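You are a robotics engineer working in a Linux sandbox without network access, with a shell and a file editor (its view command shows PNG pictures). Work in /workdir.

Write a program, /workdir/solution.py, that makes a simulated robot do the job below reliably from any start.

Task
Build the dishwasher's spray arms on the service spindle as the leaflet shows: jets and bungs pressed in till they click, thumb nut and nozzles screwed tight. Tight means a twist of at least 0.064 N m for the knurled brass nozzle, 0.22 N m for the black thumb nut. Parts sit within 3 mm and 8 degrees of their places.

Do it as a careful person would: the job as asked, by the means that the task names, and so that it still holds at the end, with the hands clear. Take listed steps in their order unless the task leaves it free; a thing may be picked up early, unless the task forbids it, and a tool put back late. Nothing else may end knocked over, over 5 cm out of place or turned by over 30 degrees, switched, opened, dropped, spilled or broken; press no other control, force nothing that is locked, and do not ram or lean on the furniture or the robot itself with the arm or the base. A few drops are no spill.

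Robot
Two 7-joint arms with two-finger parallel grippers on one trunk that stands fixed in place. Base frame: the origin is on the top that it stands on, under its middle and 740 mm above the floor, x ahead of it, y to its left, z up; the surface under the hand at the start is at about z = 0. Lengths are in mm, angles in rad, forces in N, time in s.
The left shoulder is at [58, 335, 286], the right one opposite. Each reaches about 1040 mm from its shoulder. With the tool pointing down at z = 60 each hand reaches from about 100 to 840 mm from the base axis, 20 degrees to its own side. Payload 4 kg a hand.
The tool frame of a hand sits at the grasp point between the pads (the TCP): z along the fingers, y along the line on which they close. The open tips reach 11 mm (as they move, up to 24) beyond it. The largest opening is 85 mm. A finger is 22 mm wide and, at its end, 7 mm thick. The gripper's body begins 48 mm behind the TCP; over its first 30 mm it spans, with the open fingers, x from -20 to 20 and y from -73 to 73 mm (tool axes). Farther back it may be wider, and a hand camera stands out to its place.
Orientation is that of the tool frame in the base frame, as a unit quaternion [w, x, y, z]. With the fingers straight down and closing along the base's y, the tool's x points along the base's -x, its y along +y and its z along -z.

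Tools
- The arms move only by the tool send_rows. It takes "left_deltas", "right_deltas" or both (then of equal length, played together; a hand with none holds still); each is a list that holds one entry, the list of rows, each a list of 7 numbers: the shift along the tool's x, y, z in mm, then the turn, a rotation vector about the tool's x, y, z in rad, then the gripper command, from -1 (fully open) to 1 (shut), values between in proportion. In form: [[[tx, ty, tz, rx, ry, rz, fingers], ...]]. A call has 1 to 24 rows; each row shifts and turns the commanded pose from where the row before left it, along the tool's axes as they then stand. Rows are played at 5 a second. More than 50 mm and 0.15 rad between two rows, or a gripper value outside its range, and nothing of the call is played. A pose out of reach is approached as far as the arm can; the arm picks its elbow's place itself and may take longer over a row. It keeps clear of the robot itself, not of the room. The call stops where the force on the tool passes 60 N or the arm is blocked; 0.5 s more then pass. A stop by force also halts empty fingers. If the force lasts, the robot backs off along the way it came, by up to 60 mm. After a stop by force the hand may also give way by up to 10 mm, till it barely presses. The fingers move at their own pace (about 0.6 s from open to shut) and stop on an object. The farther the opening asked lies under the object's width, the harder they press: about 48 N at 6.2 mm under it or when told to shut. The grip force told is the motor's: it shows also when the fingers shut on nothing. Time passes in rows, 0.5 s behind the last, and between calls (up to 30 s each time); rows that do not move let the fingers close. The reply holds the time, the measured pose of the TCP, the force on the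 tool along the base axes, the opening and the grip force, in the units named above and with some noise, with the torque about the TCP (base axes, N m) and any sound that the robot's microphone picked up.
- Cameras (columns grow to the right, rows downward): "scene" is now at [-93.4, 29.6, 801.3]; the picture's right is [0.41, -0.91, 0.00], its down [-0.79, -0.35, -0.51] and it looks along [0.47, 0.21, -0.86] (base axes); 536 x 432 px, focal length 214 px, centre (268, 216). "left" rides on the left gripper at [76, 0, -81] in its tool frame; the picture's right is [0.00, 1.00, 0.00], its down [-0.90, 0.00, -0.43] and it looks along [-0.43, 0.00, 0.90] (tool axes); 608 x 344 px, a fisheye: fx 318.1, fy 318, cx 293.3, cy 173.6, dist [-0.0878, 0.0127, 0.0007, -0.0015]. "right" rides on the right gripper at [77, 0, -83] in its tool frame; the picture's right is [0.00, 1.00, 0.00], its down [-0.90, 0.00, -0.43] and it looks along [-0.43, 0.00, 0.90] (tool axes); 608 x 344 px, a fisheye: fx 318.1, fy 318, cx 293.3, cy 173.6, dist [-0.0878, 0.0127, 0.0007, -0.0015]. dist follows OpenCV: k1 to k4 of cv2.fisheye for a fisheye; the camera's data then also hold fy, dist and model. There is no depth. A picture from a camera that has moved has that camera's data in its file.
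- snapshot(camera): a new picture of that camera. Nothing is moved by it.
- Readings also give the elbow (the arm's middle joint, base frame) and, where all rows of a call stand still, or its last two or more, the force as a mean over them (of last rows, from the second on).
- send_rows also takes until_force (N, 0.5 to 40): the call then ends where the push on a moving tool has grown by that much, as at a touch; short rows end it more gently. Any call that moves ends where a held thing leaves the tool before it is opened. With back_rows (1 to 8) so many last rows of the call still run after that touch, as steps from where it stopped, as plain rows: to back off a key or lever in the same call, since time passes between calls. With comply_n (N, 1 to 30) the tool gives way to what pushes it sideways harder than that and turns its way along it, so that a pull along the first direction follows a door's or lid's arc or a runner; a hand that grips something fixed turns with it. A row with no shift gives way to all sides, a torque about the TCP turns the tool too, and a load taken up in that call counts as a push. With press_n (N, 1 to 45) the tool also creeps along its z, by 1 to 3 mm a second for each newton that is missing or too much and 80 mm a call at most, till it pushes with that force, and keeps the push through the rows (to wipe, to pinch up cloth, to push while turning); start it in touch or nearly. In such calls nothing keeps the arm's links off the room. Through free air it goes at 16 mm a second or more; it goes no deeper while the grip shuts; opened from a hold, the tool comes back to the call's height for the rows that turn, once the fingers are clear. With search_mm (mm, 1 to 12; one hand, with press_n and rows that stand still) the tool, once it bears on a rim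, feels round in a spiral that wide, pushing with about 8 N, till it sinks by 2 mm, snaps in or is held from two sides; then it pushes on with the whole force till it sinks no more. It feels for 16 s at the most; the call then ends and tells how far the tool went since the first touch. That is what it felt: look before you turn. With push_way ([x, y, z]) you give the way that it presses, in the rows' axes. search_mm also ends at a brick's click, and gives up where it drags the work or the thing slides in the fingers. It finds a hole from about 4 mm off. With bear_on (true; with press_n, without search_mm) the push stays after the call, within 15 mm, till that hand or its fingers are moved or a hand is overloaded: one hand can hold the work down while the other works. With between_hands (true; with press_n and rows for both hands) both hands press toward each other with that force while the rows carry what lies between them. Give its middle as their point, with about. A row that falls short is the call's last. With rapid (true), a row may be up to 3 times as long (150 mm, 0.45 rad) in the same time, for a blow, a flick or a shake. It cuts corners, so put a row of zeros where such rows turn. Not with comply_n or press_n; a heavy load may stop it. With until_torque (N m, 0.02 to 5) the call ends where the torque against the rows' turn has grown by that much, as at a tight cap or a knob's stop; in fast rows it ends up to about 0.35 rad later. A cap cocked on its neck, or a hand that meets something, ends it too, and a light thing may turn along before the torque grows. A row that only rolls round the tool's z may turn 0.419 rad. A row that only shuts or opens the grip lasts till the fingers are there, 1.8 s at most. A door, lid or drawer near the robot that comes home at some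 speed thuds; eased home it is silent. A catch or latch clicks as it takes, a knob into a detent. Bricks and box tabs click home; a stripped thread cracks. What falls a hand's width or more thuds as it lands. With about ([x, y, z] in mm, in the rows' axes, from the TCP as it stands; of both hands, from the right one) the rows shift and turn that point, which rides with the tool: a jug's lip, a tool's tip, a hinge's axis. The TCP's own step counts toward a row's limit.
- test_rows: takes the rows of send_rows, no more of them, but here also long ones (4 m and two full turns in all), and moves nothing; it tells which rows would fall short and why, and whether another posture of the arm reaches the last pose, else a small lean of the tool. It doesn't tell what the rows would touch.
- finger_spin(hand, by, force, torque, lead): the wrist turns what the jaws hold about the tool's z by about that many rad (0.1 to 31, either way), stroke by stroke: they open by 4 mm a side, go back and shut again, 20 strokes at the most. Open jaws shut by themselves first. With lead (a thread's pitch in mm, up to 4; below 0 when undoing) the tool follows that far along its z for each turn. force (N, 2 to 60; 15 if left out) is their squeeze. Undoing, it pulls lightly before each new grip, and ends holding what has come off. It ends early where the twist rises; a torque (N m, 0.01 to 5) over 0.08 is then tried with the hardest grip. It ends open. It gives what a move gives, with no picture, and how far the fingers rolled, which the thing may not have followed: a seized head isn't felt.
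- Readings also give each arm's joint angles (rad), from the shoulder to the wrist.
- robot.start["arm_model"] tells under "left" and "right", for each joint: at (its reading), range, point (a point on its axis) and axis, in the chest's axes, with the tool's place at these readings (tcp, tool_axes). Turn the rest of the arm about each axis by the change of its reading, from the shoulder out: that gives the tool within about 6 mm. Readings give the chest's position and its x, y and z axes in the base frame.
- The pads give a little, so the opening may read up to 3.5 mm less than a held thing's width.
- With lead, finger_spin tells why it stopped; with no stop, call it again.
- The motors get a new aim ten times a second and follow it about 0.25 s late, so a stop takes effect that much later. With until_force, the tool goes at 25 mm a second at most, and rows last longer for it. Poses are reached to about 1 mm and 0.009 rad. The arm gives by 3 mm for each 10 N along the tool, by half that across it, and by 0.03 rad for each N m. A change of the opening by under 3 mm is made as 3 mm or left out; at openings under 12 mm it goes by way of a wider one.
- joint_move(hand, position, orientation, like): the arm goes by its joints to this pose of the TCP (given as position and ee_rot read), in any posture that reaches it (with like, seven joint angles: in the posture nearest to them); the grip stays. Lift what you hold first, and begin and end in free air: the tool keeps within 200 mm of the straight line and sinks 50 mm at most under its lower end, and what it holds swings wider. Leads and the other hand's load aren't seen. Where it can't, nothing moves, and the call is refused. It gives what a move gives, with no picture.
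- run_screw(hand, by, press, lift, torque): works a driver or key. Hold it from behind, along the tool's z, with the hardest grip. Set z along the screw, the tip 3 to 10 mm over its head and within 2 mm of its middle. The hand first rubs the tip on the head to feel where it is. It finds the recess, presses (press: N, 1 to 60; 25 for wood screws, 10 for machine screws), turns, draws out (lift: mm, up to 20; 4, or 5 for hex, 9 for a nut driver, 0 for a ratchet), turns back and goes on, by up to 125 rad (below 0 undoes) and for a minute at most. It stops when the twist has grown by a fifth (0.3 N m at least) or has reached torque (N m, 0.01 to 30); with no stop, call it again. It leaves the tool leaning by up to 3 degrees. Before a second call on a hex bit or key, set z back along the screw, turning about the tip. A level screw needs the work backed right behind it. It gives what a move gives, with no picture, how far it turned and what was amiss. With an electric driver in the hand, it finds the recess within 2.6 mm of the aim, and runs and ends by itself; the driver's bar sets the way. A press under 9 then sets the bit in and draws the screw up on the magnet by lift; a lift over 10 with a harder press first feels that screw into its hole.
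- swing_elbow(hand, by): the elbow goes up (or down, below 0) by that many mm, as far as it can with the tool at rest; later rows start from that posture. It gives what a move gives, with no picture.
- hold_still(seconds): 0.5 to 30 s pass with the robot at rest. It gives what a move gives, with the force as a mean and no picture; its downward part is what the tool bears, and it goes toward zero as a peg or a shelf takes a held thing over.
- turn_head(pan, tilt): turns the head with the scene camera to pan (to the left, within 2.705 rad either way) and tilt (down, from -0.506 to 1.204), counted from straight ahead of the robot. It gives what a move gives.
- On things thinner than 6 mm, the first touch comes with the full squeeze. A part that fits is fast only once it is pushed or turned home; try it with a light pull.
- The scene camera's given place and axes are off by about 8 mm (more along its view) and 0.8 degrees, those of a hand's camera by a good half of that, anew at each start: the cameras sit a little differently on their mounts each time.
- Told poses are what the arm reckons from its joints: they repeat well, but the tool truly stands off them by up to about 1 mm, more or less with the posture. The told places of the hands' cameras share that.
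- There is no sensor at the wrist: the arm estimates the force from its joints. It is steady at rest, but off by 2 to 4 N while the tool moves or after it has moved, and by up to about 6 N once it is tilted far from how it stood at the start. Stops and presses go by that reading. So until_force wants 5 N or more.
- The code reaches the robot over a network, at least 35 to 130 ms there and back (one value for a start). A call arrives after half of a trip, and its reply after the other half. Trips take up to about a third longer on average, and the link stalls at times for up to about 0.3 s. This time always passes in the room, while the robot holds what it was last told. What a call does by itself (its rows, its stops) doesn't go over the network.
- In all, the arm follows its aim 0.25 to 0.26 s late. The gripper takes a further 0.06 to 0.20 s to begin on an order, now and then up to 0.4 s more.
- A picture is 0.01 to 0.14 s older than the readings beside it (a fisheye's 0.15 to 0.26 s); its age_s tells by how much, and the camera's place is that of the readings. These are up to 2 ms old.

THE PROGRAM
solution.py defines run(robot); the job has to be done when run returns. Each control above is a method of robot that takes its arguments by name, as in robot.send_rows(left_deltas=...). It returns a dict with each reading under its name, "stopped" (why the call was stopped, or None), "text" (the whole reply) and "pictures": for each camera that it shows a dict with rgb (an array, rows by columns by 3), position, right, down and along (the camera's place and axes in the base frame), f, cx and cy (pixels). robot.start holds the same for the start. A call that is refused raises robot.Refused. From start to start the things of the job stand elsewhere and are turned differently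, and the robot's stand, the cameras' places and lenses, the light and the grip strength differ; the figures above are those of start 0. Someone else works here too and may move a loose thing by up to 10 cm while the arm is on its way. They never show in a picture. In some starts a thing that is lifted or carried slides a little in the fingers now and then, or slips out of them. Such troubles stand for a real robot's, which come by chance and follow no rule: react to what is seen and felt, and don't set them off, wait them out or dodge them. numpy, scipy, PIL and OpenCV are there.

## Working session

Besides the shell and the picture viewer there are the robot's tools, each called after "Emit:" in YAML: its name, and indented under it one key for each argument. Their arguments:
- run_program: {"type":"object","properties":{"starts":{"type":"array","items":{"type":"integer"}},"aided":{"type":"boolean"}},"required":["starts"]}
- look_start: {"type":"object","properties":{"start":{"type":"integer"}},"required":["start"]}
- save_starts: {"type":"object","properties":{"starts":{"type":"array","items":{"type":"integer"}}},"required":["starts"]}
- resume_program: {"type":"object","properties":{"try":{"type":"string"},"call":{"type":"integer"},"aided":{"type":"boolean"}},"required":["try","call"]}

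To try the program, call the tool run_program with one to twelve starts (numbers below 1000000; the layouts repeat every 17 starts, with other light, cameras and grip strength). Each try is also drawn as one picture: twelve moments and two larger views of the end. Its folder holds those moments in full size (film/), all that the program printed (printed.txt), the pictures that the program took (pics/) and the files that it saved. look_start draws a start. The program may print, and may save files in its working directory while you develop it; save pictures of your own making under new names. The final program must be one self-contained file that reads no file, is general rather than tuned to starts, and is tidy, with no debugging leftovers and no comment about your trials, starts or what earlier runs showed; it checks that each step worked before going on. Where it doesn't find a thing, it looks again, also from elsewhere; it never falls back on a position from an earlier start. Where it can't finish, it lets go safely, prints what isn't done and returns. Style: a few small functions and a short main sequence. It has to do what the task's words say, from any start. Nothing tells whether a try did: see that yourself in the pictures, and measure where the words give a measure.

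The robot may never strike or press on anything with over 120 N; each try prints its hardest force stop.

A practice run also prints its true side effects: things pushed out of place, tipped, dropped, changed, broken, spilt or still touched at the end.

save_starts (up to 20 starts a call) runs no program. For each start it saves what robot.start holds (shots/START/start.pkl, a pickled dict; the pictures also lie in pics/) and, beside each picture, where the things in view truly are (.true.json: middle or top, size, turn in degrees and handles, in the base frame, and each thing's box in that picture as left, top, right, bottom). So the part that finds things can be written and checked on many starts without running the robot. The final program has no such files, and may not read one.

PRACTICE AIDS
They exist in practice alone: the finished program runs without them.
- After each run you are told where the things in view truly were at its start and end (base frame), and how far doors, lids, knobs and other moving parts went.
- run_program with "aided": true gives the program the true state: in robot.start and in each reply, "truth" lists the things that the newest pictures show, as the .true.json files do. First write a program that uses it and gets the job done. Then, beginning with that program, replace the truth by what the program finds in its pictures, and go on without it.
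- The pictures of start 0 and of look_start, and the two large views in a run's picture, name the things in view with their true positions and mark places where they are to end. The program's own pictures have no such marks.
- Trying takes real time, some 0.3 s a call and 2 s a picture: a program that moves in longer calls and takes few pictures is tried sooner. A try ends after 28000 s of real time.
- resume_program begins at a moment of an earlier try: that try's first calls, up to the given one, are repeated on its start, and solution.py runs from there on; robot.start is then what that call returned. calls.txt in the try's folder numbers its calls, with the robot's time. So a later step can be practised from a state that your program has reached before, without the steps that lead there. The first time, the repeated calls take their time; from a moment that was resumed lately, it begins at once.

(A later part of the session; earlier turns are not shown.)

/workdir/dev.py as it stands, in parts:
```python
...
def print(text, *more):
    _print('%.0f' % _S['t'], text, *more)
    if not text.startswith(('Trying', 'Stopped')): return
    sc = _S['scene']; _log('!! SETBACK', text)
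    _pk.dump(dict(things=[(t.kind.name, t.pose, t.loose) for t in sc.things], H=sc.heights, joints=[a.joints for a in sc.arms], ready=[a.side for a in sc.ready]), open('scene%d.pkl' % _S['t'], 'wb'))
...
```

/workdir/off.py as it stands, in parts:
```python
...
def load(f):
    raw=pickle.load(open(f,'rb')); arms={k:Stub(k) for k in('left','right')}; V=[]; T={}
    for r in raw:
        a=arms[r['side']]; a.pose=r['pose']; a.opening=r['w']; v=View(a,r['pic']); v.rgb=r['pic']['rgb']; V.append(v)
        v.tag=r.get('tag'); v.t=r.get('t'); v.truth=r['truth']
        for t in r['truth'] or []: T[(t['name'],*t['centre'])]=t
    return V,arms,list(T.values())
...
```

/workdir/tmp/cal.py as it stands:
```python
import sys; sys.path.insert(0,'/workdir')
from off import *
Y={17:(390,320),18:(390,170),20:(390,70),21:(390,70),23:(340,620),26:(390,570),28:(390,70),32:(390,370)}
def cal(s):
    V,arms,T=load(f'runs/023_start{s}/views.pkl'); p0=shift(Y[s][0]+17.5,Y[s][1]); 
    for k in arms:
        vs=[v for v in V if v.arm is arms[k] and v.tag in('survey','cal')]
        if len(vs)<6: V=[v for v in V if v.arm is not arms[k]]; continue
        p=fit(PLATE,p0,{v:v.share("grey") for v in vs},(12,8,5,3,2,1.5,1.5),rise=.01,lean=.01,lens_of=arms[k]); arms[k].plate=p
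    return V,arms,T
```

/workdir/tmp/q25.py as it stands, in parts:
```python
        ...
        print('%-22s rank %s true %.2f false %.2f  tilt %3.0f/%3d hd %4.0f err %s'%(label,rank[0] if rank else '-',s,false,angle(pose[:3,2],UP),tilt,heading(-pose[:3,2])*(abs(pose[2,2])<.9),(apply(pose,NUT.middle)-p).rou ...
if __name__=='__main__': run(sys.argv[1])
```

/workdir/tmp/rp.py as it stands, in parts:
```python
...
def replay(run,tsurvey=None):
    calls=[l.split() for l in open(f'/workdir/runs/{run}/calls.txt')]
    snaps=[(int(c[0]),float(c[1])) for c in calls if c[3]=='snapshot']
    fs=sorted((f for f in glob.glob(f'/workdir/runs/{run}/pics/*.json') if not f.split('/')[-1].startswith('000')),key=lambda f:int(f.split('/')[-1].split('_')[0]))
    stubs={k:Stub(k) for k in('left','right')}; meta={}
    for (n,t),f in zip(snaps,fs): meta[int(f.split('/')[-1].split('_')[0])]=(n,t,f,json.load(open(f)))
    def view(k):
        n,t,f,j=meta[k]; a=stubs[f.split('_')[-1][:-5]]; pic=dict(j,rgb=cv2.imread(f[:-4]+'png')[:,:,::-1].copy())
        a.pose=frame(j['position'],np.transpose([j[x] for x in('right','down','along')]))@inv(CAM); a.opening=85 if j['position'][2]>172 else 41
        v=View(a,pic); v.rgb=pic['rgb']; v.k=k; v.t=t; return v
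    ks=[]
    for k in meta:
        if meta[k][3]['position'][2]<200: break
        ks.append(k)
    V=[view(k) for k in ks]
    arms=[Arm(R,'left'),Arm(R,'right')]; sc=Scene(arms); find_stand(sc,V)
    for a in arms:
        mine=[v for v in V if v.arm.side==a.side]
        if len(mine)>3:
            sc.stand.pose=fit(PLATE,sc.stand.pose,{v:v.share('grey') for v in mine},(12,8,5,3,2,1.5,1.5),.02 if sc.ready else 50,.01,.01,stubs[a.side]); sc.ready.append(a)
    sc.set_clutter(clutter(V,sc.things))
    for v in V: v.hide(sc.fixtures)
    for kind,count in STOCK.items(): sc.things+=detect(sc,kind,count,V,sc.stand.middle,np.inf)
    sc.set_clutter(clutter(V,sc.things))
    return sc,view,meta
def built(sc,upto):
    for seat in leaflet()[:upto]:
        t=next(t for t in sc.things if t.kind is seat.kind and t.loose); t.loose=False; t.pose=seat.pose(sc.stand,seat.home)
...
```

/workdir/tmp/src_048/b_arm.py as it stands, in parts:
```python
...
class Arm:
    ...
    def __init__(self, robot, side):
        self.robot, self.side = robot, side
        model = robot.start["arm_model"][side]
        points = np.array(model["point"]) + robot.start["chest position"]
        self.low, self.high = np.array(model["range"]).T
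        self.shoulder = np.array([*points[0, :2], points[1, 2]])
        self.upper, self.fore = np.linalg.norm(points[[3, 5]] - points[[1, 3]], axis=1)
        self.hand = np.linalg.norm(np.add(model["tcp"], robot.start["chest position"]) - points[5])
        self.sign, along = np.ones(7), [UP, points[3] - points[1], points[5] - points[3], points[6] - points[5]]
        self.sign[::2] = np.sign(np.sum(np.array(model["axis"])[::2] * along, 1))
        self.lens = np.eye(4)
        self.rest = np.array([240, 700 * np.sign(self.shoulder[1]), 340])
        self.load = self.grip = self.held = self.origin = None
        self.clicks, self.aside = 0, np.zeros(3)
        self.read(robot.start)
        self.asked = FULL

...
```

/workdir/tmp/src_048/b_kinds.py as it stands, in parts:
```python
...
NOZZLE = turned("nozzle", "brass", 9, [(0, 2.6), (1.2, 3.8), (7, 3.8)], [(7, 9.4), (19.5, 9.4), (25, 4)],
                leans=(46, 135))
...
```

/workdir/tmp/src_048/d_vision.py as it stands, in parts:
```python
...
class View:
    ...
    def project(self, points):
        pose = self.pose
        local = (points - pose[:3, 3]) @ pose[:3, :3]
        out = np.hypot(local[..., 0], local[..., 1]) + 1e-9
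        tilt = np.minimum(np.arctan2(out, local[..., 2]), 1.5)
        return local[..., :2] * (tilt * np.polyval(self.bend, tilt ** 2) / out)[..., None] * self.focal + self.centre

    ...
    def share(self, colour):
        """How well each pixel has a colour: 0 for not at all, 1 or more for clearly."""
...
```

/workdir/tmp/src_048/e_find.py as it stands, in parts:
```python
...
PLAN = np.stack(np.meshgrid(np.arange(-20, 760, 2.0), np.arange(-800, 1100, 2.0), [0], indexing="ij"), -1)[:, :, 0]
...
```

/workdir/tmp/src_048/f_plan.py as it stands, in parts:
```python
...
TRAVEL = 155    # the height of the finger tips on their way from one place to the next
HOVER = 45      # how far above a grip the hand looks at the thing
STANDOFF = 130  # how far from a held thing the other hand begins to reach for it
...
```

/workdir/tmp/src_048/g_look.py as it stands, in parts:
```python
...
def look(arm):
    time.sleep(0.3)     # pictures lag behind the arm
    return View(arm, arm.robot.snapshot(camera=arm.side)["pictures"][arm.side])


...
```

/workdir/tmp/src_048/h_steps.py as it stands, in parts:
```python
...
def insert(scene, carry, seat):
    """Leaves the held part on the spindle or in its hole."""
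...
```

View /workdir/runs/048_start160/film.png

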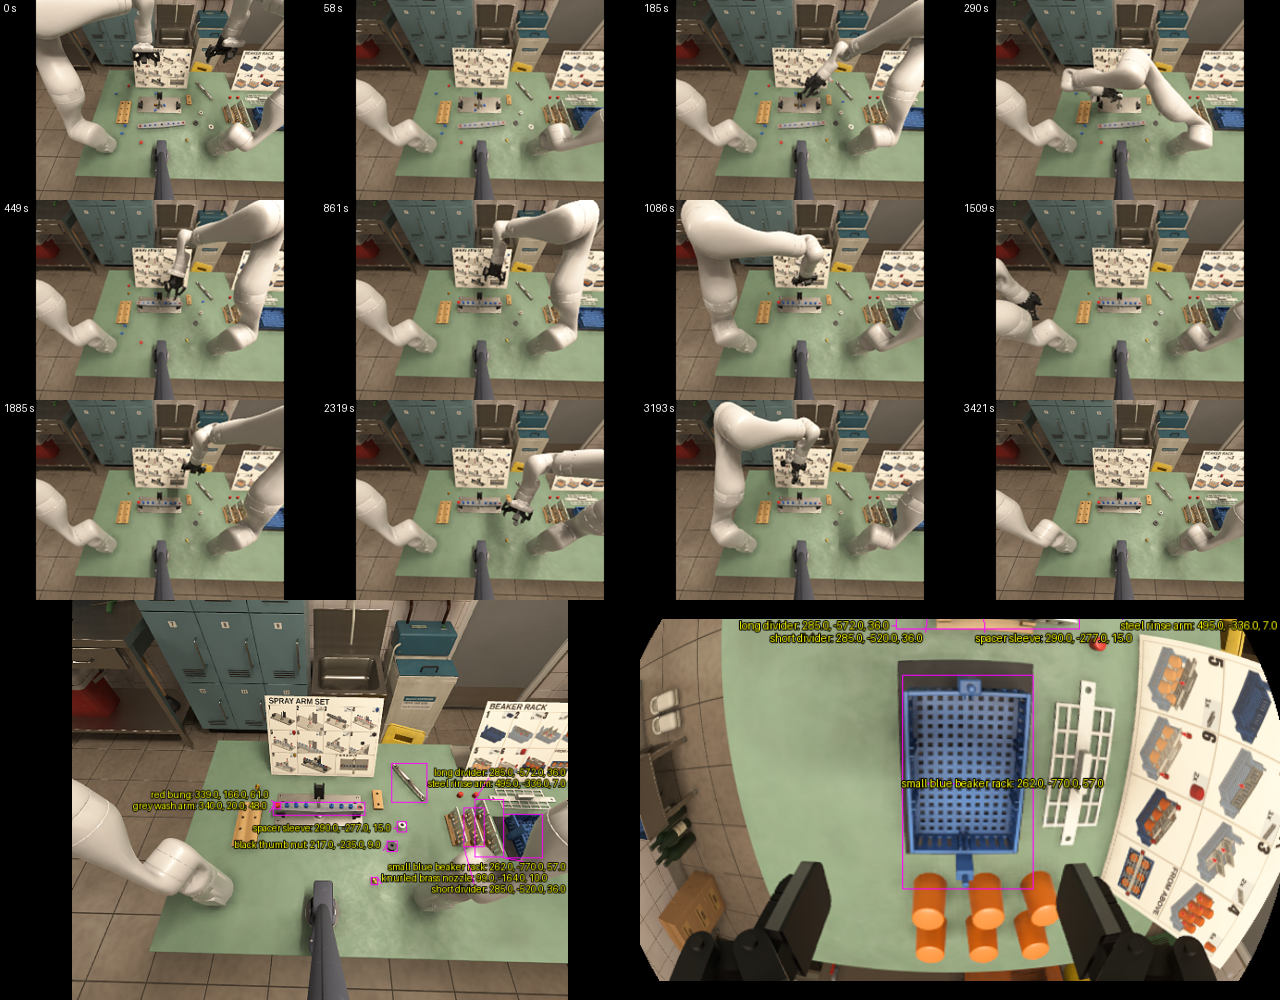

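View /workdir/runs/048_start163/film.png

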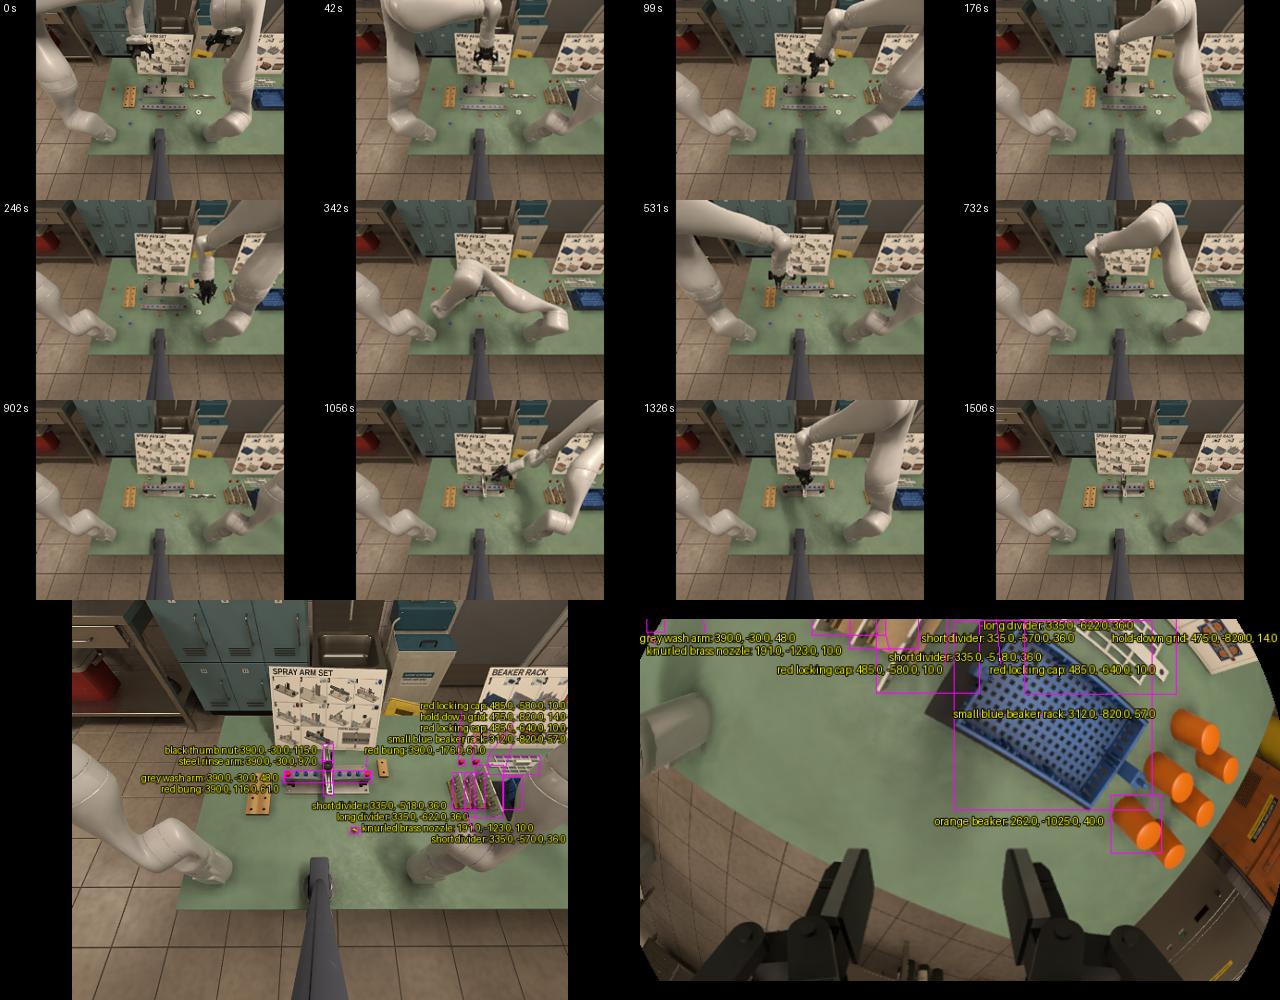

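View /workdir/runs/048_start162/film.png

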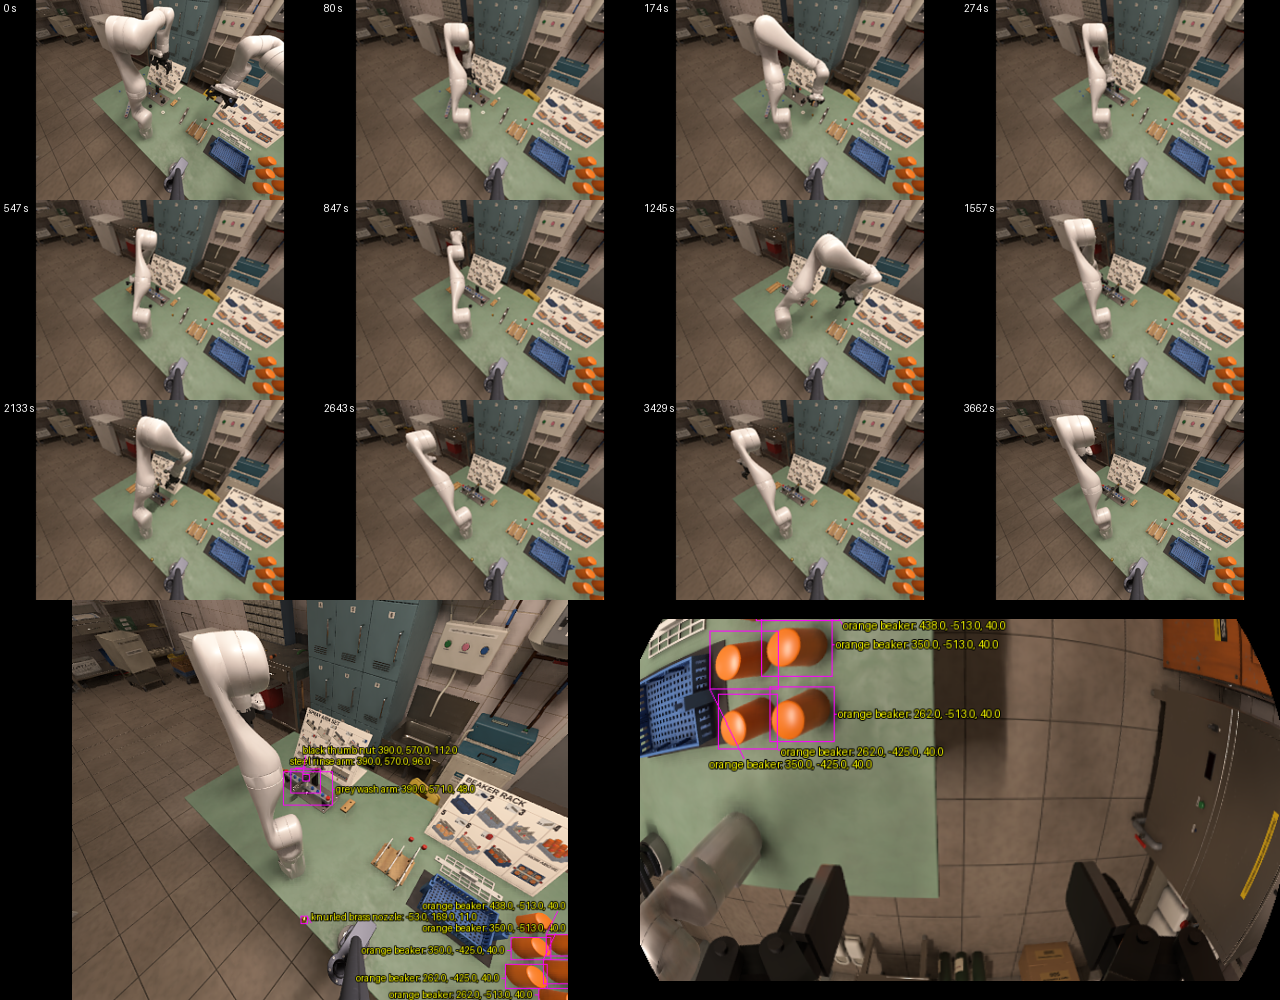

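```bash
cd /workdir && cat > tmp/snaps.py <<'E'
# snaps.py run t0 t1 [out.png step]: the snapshots of a plain run between two times
import sys,glob,json,cv2,numpy as np
def snaps(run):
    calls=[l.split() for l in open(f'/workdir/runs/{run}/calls.txt')]
    sn=[(int(c[0]),float(c[1])) for c in calls if c[3]=='snapshot']
    fs=sorted((f for f in glob.glob(f'/workdir/runs/{run}/pics/*.json') if not f.split('/')[-1].startswith('000')),key=lambda f:int(f.split('/')[-1].split('_')[0]))
    return [(n,t,f,json.load(open(f))) for (n,t),f in zip(sn,fs)]
if __name__=='__main__':
    run,t0,t1=sys.argv[1],float(sys.argv[2]),float(sys.argv[3]); ims=[]
    for n,t,f,j in snaps(run):
        if t0<=t<=t1:
            p,a=np.array(j['position']),np.array(j['along']); g=p-a*p[2]/a[2]
            print(n,t,f.split('/')[-1],p.round(0),'looks at',g[:2].round(0))
            im=cv2.imread(f[:-4]+'png'); cv2.putText(im,'%s t%.0f'%(f.split('/')[-1][:-5],t),(60,20),0,.6,(0,255,255),2); ims.append(im)
    if len(sys.argv)>4:
        ims=ims[::int(sys.argv[5]) if len(sys.argv)>5 else 1][:12]
        while len(ims)%3: ims.append(ims[0]*0)
        cv2.imwrite(sys.argv[4],cv2.resize(np.vstack([np.hstack(ims[i:i+3]) for i in range(0,len(ims),3)]),None,fx=.8,fy=.8,interpolation=cv2.INTER_AREA))
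E
python3 tmp/snaps.py 048_start160 880 1130 tmp/a.png 2; ls runs/048_start160
```

```text
456 882.8 504_right.json [ 109. -125.  238.] looks at [371.  -4.]
462 894.1 510_right.json [426. 138. 283.] looks at [453.   6.]
465 901.7 513_right.json [567. -19. 283.] looks at [438.  23.]
468 909.1 517_right.json [473. -44. 248.] looks at [ 440. -253.]
471 915.5 520_right.json [ 559. -269.  248.] looks at [ 395. -136.]
477 927.9 526_left.json [175. 116. 238.] looks at [437.  -6.]
480 933.1 529_left.json [160. -84. 176.] looks at [355.   5.]
483 941.3 532_left.json [305.  12. 311.] looks at [249.  17.]
486 949.8 535_left.json [142. -82. 282.] looks at [217.  29.]
489 957.1 539_left.json [ 346. -214.  248.] looks at [ 141. -163.]
492 965.0 542_left.json [ 144. -251.  310.] looks at [ 184. -207.]
495 973.4 545_left.json [537. 304. 283.] looks at [442. 211.]
498 980.2 548_left.json [484.  85. 248.] looks at [433. 289.]
501 986.0 551_left.json [338. 275. 248.] looks at [144. 190.]
504 991.0 554_left.json [195.  81. 248.] looks at [219. 292.]
510 1005.8 560_right.json [ 535. -270.  249.] looks at [ 407. -439.]
513 1011.9 564_right.json [ 504. -510.  248.] looks at [ 423. -314.]
516 1017.6 567_right.json [ 315. -290.  249.] looks at [ 156. -428.]
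519 1022.4 570_right.json [ 238. -518.  249.] looks at [ 197. -311.]
523 1035.7 574_left.json [491. 552. 248.] looks at [429. 351.]
526 1041.8 577_left.json [545. 317. 248.] looks at [402. 473.]
529 1047.5 580_left.json [209. 559. 248.] looks at [212. 348.]
532 1052.5 583_left.json [332. 352. 248.] looks at [147. 453.]
535 1087.4 587_left.json [448.   8. 311.] looks at [392.  -7.]
538 1095.5 590_left.json [ 315. -151.  248.] looks at [376.  50.]
541 1099.7 593_left.json [ 181. -103.  176.] looks at [ 383. -169.]
544 1104.0 596_left.json [ 103. -187.  176.] looks at [288. -81.]
547 1113.0 599_left.json [536.  65. 310.] looks at [484.  37.]
550 1120.8 602_left.json [ 452. -120.  248.] looks at [449.  93.]
553 1126.5 605_left.json [173. 112. 238.] looks at [437.  -5.]
calls.txt
film
film.png
pics
printed.txt
solution.py
```

View /workdir/tmp/a.png

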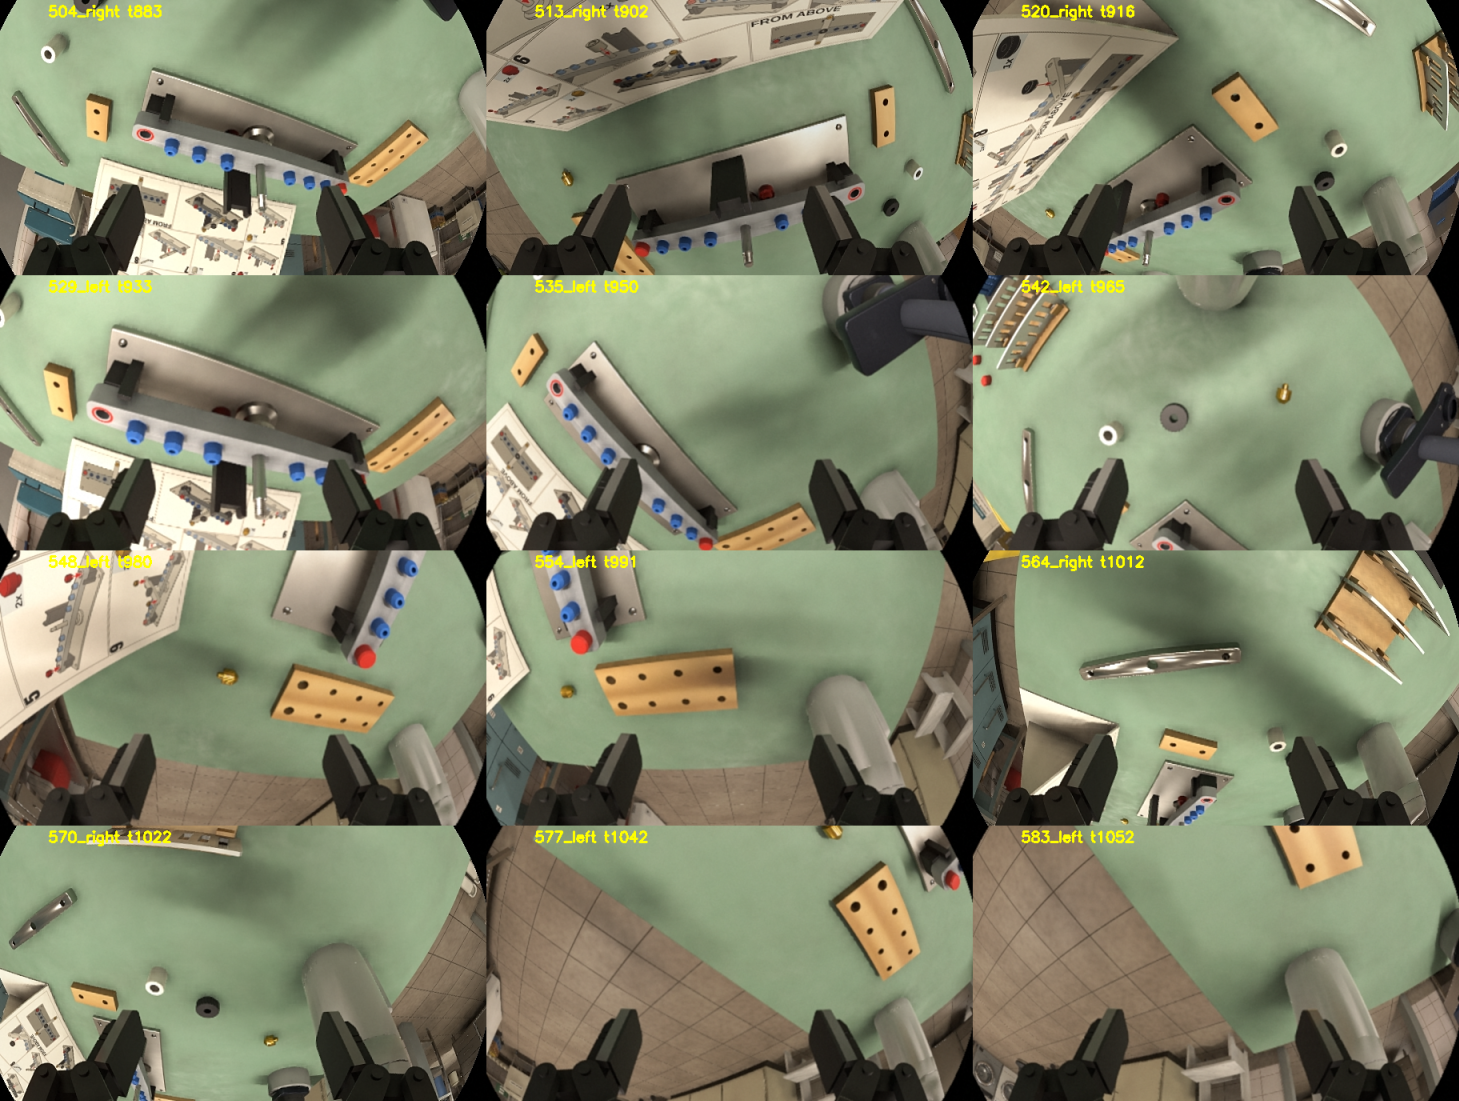

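```bash
cd /workdir && python3 tmp/snaps.py 048_start163 880 1510 tmp/a.png; awk '$2>880 && $2<1230 {printf "%s:%s:%s ", $1,$2,substr($4,1,2)}' runs/048_start163/calls.txt; echo; python3 tmp/snaps.py 048_start162 1200 1640
```

```text
464 909.0 514_right.json [ 401. -219.  283.] looks at [ 335. -338.]
467 915.4 517_right.json [ 412. -445.  249.] looks at [ 304. -263.]
477 940.6 527_left.json [ 345. -224.  152.] looks at [ 343. -297.]
501 990.9 552_right.json [473. -15. 177.] looks at [490. -30.]
529 1029.5 581_right.json [500.  52. 312.] looks at [503.  -5.]
532 1037.9 584_right.json [ 613. -100.  283.] looks at [493. -38.]
535 1054.8 587_right.json [ 473. -221.   82.] looks at [520.   5.]
554 1097.6 607_right.json [319. -29. 156.] looks at [271.  28.]
450:881.5:se 451:882.9:se 452:883.9:se 453:885.1:se 454:886.1:se 455:886.6:se 456:888.1:se 457:889.0:jo 458:894.1:jo 459:900.2:jo 460:902.5:jo 461:904.8:jo 462:907.2:jo 463:908.6:se 464:909.0:sn 465:914.2:jo 466:915.0:se 467:915.4:sn 468:918.8:jo 469:921.7:jo 470:923.2:jo 471:925.5:jo 472:928.5:jo 473:931.6:jo 474:937.8:jo 475:938.6:jo 476:940.2:se 477:940.6:sn 478:941.6:se 479:943.2:se 480:944.1:se 481:944.9:se 482:946.3:se 483:947.3:se 484:949.6:jo 485:951.4:jo 486:953.4:jo 487:955.5:jo 488:956.3:se 489:957.1:se 490:959.9:se 491:961.9:se 492:963.1:se 493:964.3:se 494:970.8:jo 495:974.8:jo 496:976.3:jo 497:982.0:jo 498:987.6:jo 499:989.0:jo 500:990.5:se 501:990.9:sn 502:992.2:se 503:994.0:se 504:995.1:se 505:996.1:se 506:997.7:se 507:999.2:jo 508:1000.7:jo 509:1002.1:jo 510:1003.6:jo 511:1004.4:se 512:1005.4:se 513:1006.9:se 514:1008.1:se 515:1009.0:se 516:1009.8:se 517:1011.3:jo 518:1012.8:jo 519:1014.3:jo 520:1015.8:jo 521:1017.4:se 522:1019.2:se 523:1020.2:se 524:1021.6:se 525:1022.8:se 526:1024.6:se 527:1027.8:jo 528:1029.0:se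 529:1029.5:sn 530:1036.8:jo 531:1037.5:se 532:1037.9:sn 533:1052.8:jo 534:1054.5:se 535:1054.8:sn 536:1056.1:se 537:1058.0:se 538:1061.2:se 539:1062.5:se 540:1065.3:se 541:1066.3:se 542:1067.5:se 543:1072.5:jo 544:1074.7:jo 545:1077.0:jo 546:1079.6:jo 547:1080.6:se 548:1082.2:se 549:1083.3:se 550:1084.3:se 551:1086.1:se 552:1095.7:jo 553:1097.3:se 554:1097.6:sn 555:1098.9:se 556:1100.7:se 557:1101.6:se 558:1103.0:se 559:1104.0:se 560:1106.2:jo 561:1107.5:jo 562:1108.6:jo 563:1109.7:jo 564:1110.5:se 565:1111.5:se 566:1113.1:se 567:1113.8:se 568:1115.2:se 569:1116.2:se 570:1117.0:se 571:1118.9:jo 572:1119.9:se 573:1121.7:se 574:1122.8:se 575:1185.3:fi 
543 1201.7 596_left.json [431. 328. 122.] looks at [320. 264.]
554 1216.5 607_left.json [446. 396. 248.] looks at [316. 230.]
557 1222.1 610_left.json [411. 157. 248.] looks at [332. 353.]
560 1228.1 613_left.json [508. 496. 248.] looks at [420. 303.]
563 1234.1 616_left.json [532. 256. 249.] looks at [408. 427.]
566 1240.5 619_left.json [560. 255. 248.] looks at [393. 125.]
569 1246.6 623_left.json [469.  32. 248.] looks at [441. 240.]
572 1252.4 626_left.json [247. 504. 248.] looks at [192. 299.]
575 1257.1 629_left.json [309. 271. 248.] looks at [159. 420.]
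578 1262.9 632_left.json [304. 388.  85.] looks at [146. 488.]
596 1292.2 650_left.json [342. 662. 122.] looks at [230. 726.]
607 1307.0 661_left.json [450. 634. 241.] looks at [528. 417.]
629 1437.1 685_left.json [381. 197. 123.] looks at [283. 275.]
634 1444.3 690_left.json [388. 346. 283.] looks at [292. 252.]
637 1450.5 693_left.json [334. 126. 248.] looks at [284. 331.]
640 1456.4 696_left.json [346. 201. 248.] looks at [140. 153.]
643 1461.5 699_left.json [170.  37. 248.] looks at [231. 239.]
646 1468.4 702_left.json [247. 504. 248.] looks at [191. 300.]
649 1473.1 705_left.json [309. 271. 248.] looks at [159. 421.]
652 1479.2 709_left.json [547. 244. 282.] looks at [438. 162.]
655 1486.0 712_left.json [469.  32. 248.] looks at [441. 241.]
658 1493.3 715_left.json [501. 481. 282.] looks at [444. 357.]
661 1499.9 718_left.json [532. 257. 248.] looks at [407. 427.]
666 1510.0 723_left.json [142. 616. 176.] looks at [335. 525.]
670 1518.5 727_left.json [246. 440. 238.] looks at [507. 561.]
673 1524.9 730_left.json [165. 654. 311.] looks at [193. 604.]
676 1532.5 733_left.json [349. 565. 247.] looks at [136. 573.]
679 1538.6 736_left.json [447. 708. 249.] looks at [451. 496.]
682 1544.8 739_left.json [573. 503. 248.] looks at [386. 604.]
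686 1552.5 743_left.json [142. 756. 176.] looks at [335. 664.]
689 1556.9 747_left.json [266. 640. 176.] looks at [458. 729.]
692 1561.5 750_left.json [130. 861. 282.] looks at [220. 760.]
695 1568.3 753_left.json [347. 796. 248.] looks at [139. 757.]
698 1575.2 756_left.json [407. 901. 249.] looks at [473. 701.]
701 1582.4 759_left.json [570. 745. 282.] looks at [438. 772.]
706 1593.0 764_left.json [ 88. 977. 249.] looks at [242. 832.]
711 1602.8 769_left.json [323. 922. 248.] looks at [119. 860.]
716 1612.5 774_left.json [ 346. 1000.  282.] looks at [409. 882.]
719 1620.1 777_left.json [525. 889. 282.] looks at [390. 893.]
```

View /workdir/tmp/a.png

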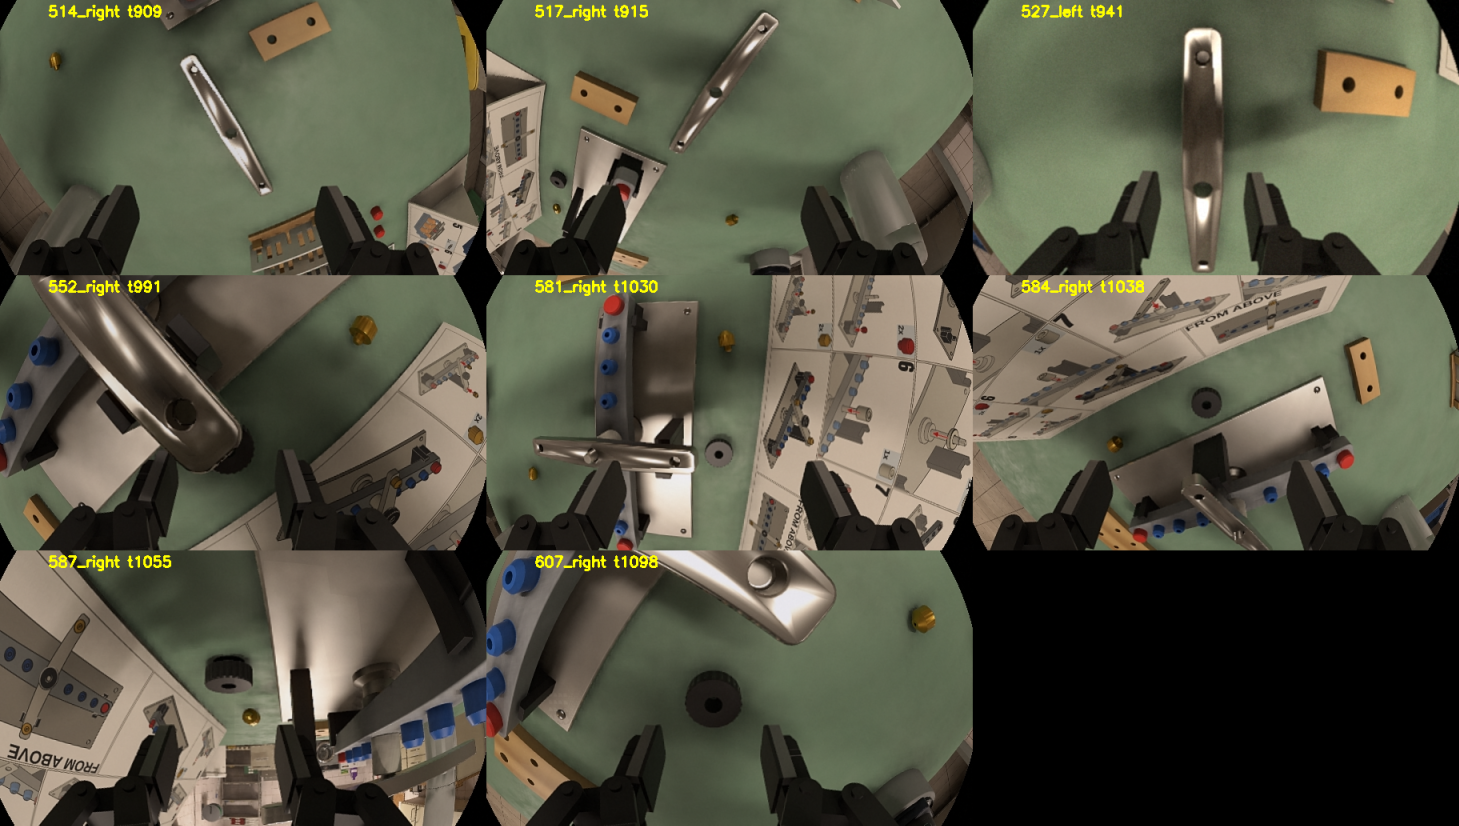

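```bash
cd /workdir && python3 - <<'E'
import sys; sys.path.insert(0,'tmp')
from snaps import *
ims=[]
for n,t,f,j in snaps('048_start162'):
    if int(f.split('/')[-1].split('_')[0]) in (596,607,610,619,626,629,685,690,699):
        im=cv2.imread(f[:-4]+'png'); cv2.putText(im,'%s t%.0f'%(f.split('/')[-1][:-5],t),(60,20),0,.6,(0,255,255),2); ims.append(im)
cv2.imwrite('tmp/a.png',cv2.resize(np.vstack([np.hstack(ims[i:i+3]) for i in range(0,9,3)]),None,fx=.8,fy=.8,interpolation=cv2.INTER_AREA))
E
awk '$2>1195 && $2<1220 {printf "%s:%s:%s ", $1,$2,substr($4,1,2)}' runs/048_start162/calls.txt; echo; awk '$2>825 && $2<885 {printf "%s:%s:%s ", $1,$2,substr($4,1,2)}' runs/048_start160/calls.txt; echo; cat tmp/p1.py | head -30
```

```text
539:1195.3:se 540:1196.2:se 541:1199.8:jo 542:1201.3:se 543:1201.7:sn 544:1202.7:se 545:1204.8:se 546:1205.8:se 547:1206.7:se 548:1207.7:se 549:1209.8:jo 550:1210.9:se 551:1212.2:se 552:1214.8:jo 553:1216.2:se 554:1216.5:sn 
423:825.3:se 424:826.2:se 425:827.4:se 426:828.4:se 427:829.2:se 428:834.4:jo 429:835.8:se 430:836.2:sn 431:837.5:se 432:839.5:se 433:840.5:se 434:841.5:se 435:843.1:se 436:845.4:jo 437:847.5:jo 438:849.6:jo 439:851.1:jo 440:852.1:se 441:852.9:se 442:854.5:jo 443:855.9:se 444:856.3:sn 445:861.4:jo 446:862.2:se 447:862.5:sn 448:866.2:jo 449:868.9:jo 450:869.6:se 451:870.0:sn 452:873.8:jo 453:877.7:jo 454:881.6:jo 455:882.4:se 456:882.8:sn 
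# offline planner test on surveyed layouts
import sys; sys.path.insert(0,'/workdir'); sys.path.insert(0,'/workdir/tmp')
from cal import *
class R: start=pickle.load(open('shots/0/start.pkl','rb'))
def mk(s):
    f=f'tmp/scene{s}.pkl'
    if not os.path.exists(f):
        V,arms,T=cal(s); S=[v for v in V if v.tag in('survey','cal')]
        st=Thing(PLATE,arms['left'].plate,False); things=[st]
        for k,n in((BIG_BLOCK,1),(SMALL_BLOCK,1),(WASH_ARM,1),(RINSE_ARM,1),(JET,6),(BUNG,2),(NOZZLE,2),(RING,1),(SLEEVE,1),(NUT,1)):
            fo=detect(k,n,S,things,lambda x,y:abs(y-st.pose[1,3])<520 and x<620)
            for th in fo: th.loose=k.colour!='wood'
            things+=fo
        pickle.dump(([(t.kind.name,t.pose,t.loose) for t in things],clutter(S,things)),open(f,'wb'))
    th,H=pickle.load(open(f,'rb')); K={k.name:k for k in(PLATE,BIG_BLOCK,SMALL_BLOCK,WASH_ARM,RINSE_ARM,JET,BUNG,NOZZLE,RING,SLEEVE,NUT)}
    arms=[Arm(R,'left'),Arm(R,'right')]; sc=Scene(arms); sc.things=[Thing(K[n],p,l) for n,p,l in th]; sc.stand=sc.things[0]; sc.set_clutter(H)
    sc.ready=arms if sc.stand.middle[1]<400 else arms[:1]
    for a in arms: park(sc,a)
    return sc
def park(sc,a):
    best=min((a.posture([shift(*a.rest)@turn('z',t)@CAMERA_AHEAD],a.joints) for t in range(0,360,30)),key=lambda x:x[1]); setq(a,best[0])
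def setq(a,q): a.joints=q; a.pose=a.forward(q)[2][0]
def go(sc,d):
    if d.arm.load:
        a=d.arm; print("      leeway",a.low0,sc.leeway(a,d.top),end=" "); setq(a,a.raised(a.joints,-a.low0)); g=a.raised(d.joints,-sc.leeway(a,d.top)); p=sc.route(a,g); print([int(a.forward(q)[2][0,2,3]) for q in p])
    for o in sc.arms:
        if o is not d.arm: park(sc,o)
    try: n=len(sc.route(d.arm,d.joints))
    except Setback: n='NOROUTE'
    setq(d.arm,d.joints); return n
```

View /workdir/tmp/a.png

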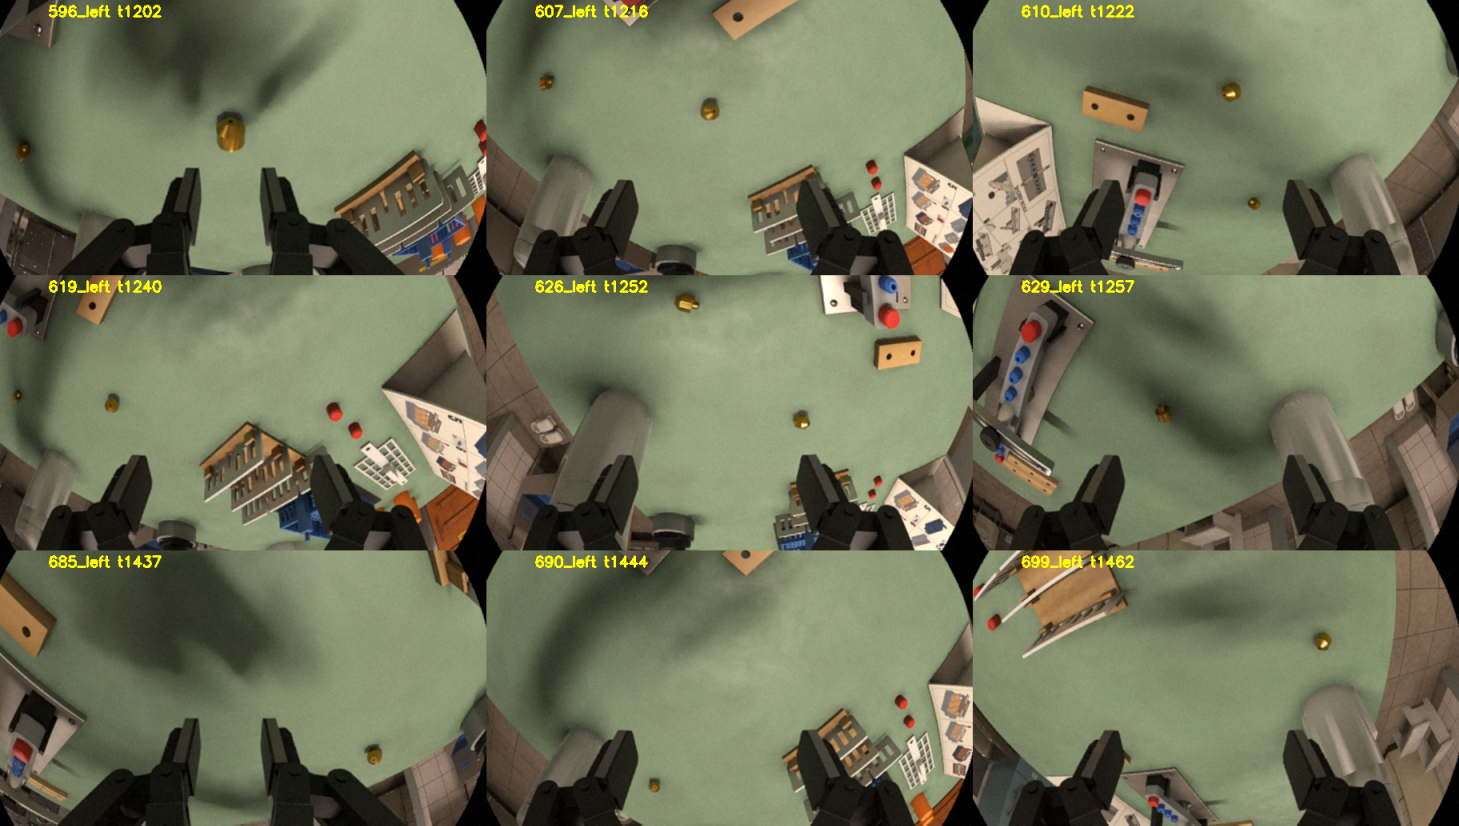

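```bash
cd /workdir && cat > tmp/r8.py <<'E'
from rp import *
sc,view,meta=replay('048_start162'); built(sc,13)
sc.things=[t for t in sc.things if t.kind is not NOZZLE]
for k in meta:
    if 596<=k<=900:
        v=view(k)
        # plain blob of brass, put on the bench
        sh=(v.share('brass')*v.seen>.4).astype(np.uint8); n,lab,st,c=cv2.connectedComponentsWithStats(sh)
        P=PLAN[::1,::1]+np.array([-100,0,9.4]); px=v.project(P); out=[]
        for i in range(1,n):
            if 25<st[i,4]<1500:
                d=np.linalg.norm(px-c[i],axis=-1); p=P[np.unravel_index(d.argmin(),d.shape)]
                if d.min()<3 and 130<p[1]<300 and p[0]<400: out.append(p[:2].tolist())
        if out: print(k,v.t,out)
E
timeout 550 python3 tmp/r8.py
```

```text
Traceback (most recent call last):
  File "/workdir/tmp/r8.py", line 2, in <module>
    sc,view,meta=replay('048_start162'); built(sc,13)
                 ~~~~~~^^^^^^^^^^^^^^^^
  File "/workdir/tmp/rp.py", line 25, in replay
    sc.stand.pose=fit(PLATE,sc.stand.pose,{v:v.share('grey') for v in mine},(12,8,5,3,2,1.5,1.5),.02 if sc.ready else 50,.01,.01,stubs[a.side]); sc.ready.append(a)
                            ^^^^^^^^^^^^^
AttributeError: 'NoneType' object has no attribute 'pose'
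```

```bash
cd /workdir && python3 tmp/snaps.py 048_start162 0 130 | head -20; ls runs/048_start162/pics | sort -n | head -30 | tr '\n' ' '; grep -c snapshot runs/048_start162/calls.txt
```

```text
6 17.6 008_left.json [418. 380. 412.] looks at [219. 380.]
8 20.0 010_left.json [354. 755. 412.] looks at [216. 615.]
10 23.0 013_left.json [627. 679. 412.] looks at [456. 580.]
12 25.7 015_left.json [717. 330. 412.] looks at [520. 330.]
14 28.2 018_left.json [653.  14. 412.] looks at [467.  81.]
16 31.6 020_left.json [385.   6. 412.] looks at [245. 144.]
18 39.9 023_left.json [288. 594. 272.] looks at [415. 572.]
20 44.8 025_left.json [430. 694. 312.] looks at [402. 547.]
22 49.5 028_left.json [545. 549. 237.] looks at [345. 584.]
24 54.6 031_left.json [384. 437. 278.] looks at [424. 669.]
27 81.8 035_left.json [463. 668. 147.] looks at [372. 614.]
44 115.0 057_left.json [352. 546. 161.] looks at [428. 557.]
000_left.json 000_left.png 000_right.json 000_right.png 000_scene.json 000_scene.png 008_left.json 008_left.png 010_left.json 010_left.png 013_left.json 013_left.png 015_left.json 015_left.png 018_left.json 018_left.png 020_left.json 020_left.png 023_left.json 023_left.png 025_left.json 025_left.png 028_left.json 028_left.png 031_left.json 031_left.png 035_left.json 035_left.png 057_left.json 057_left.png 348
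```

```bash
cd /workdir && sed -i 's/find_stand(sc,V)/find_stand(sc,[v for v in V if v.mount[2,3]>400])/' tmp/rp.py && timeout 550 python3 tmp/r8.py
```

```text
596 1201.7 [[332.0, 270.0]]
607 1216.5 [[338.0, 272.0]]
610 1222.1 [[332.0, 272.0]]
613 1228.1 [[324.0, 268.0]]
616 1234.1 [[318.0, 268.0]]
619 1240.5 [[312.0, 268.0]]
623 1246.6 [[308.0, 260.0]]
626 1252.4 [[298.0, 264.0]]
661 1307.0 [[240.0, 246.0]]
685 1437.1 [[98.0, 208.0]]
690 1444.3 [[88.0, 206.0]]
693 1450.5 [[82.0, 206.0]]
696 1456.4 [[76.0, 204.0]]
699 1461.5 [[72.0, 202.0]]
702 1468.4 [[62.0, 198.0]]
705 1473.1 [[58.0, 198.0]]
712 1486.0 [[44.0, 196.0]]
718 1499.9 [[30.0, 192.0]]
733 1532.5 [[-6.0, 180.0]]
739 1544.8 [[-10.0, 184.0]]
750 1561.5 [[-38.0, 168.0]]
764 1593.0 [[-56.0, 164.0]]
785 1653.3 [[-54.0, 170.0]]
790 1665.3 [[-54.0, 168.0]]
796 1678.2 [[-56.0, 170.0]]
799 1683.5 [[-54.0, 170.0]]
805 1694.9 [[-54.0, 168.0]]
811 1708.4 [[-52.0, 168.0]]
814 1714.8 [[-56.0, 166.0]]
824 1741.0 [[-54.0, 168.0]]
837 1771.5 [[-48.0, 172.0]]
859 1817.4 [[-54.0, 164.0]]
873 1849.3 [[-54.0, 170.0]]
877 1856.2 [[-52.0, 168.0]]
881 1864.0 [[-56.0, 168.0]]
884 1869.0 [[-52.0, 168.0]]
890 1885.3 [[-54.0, 168.0]]
896 1897.4 [[-50.0, 168.0]]
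```

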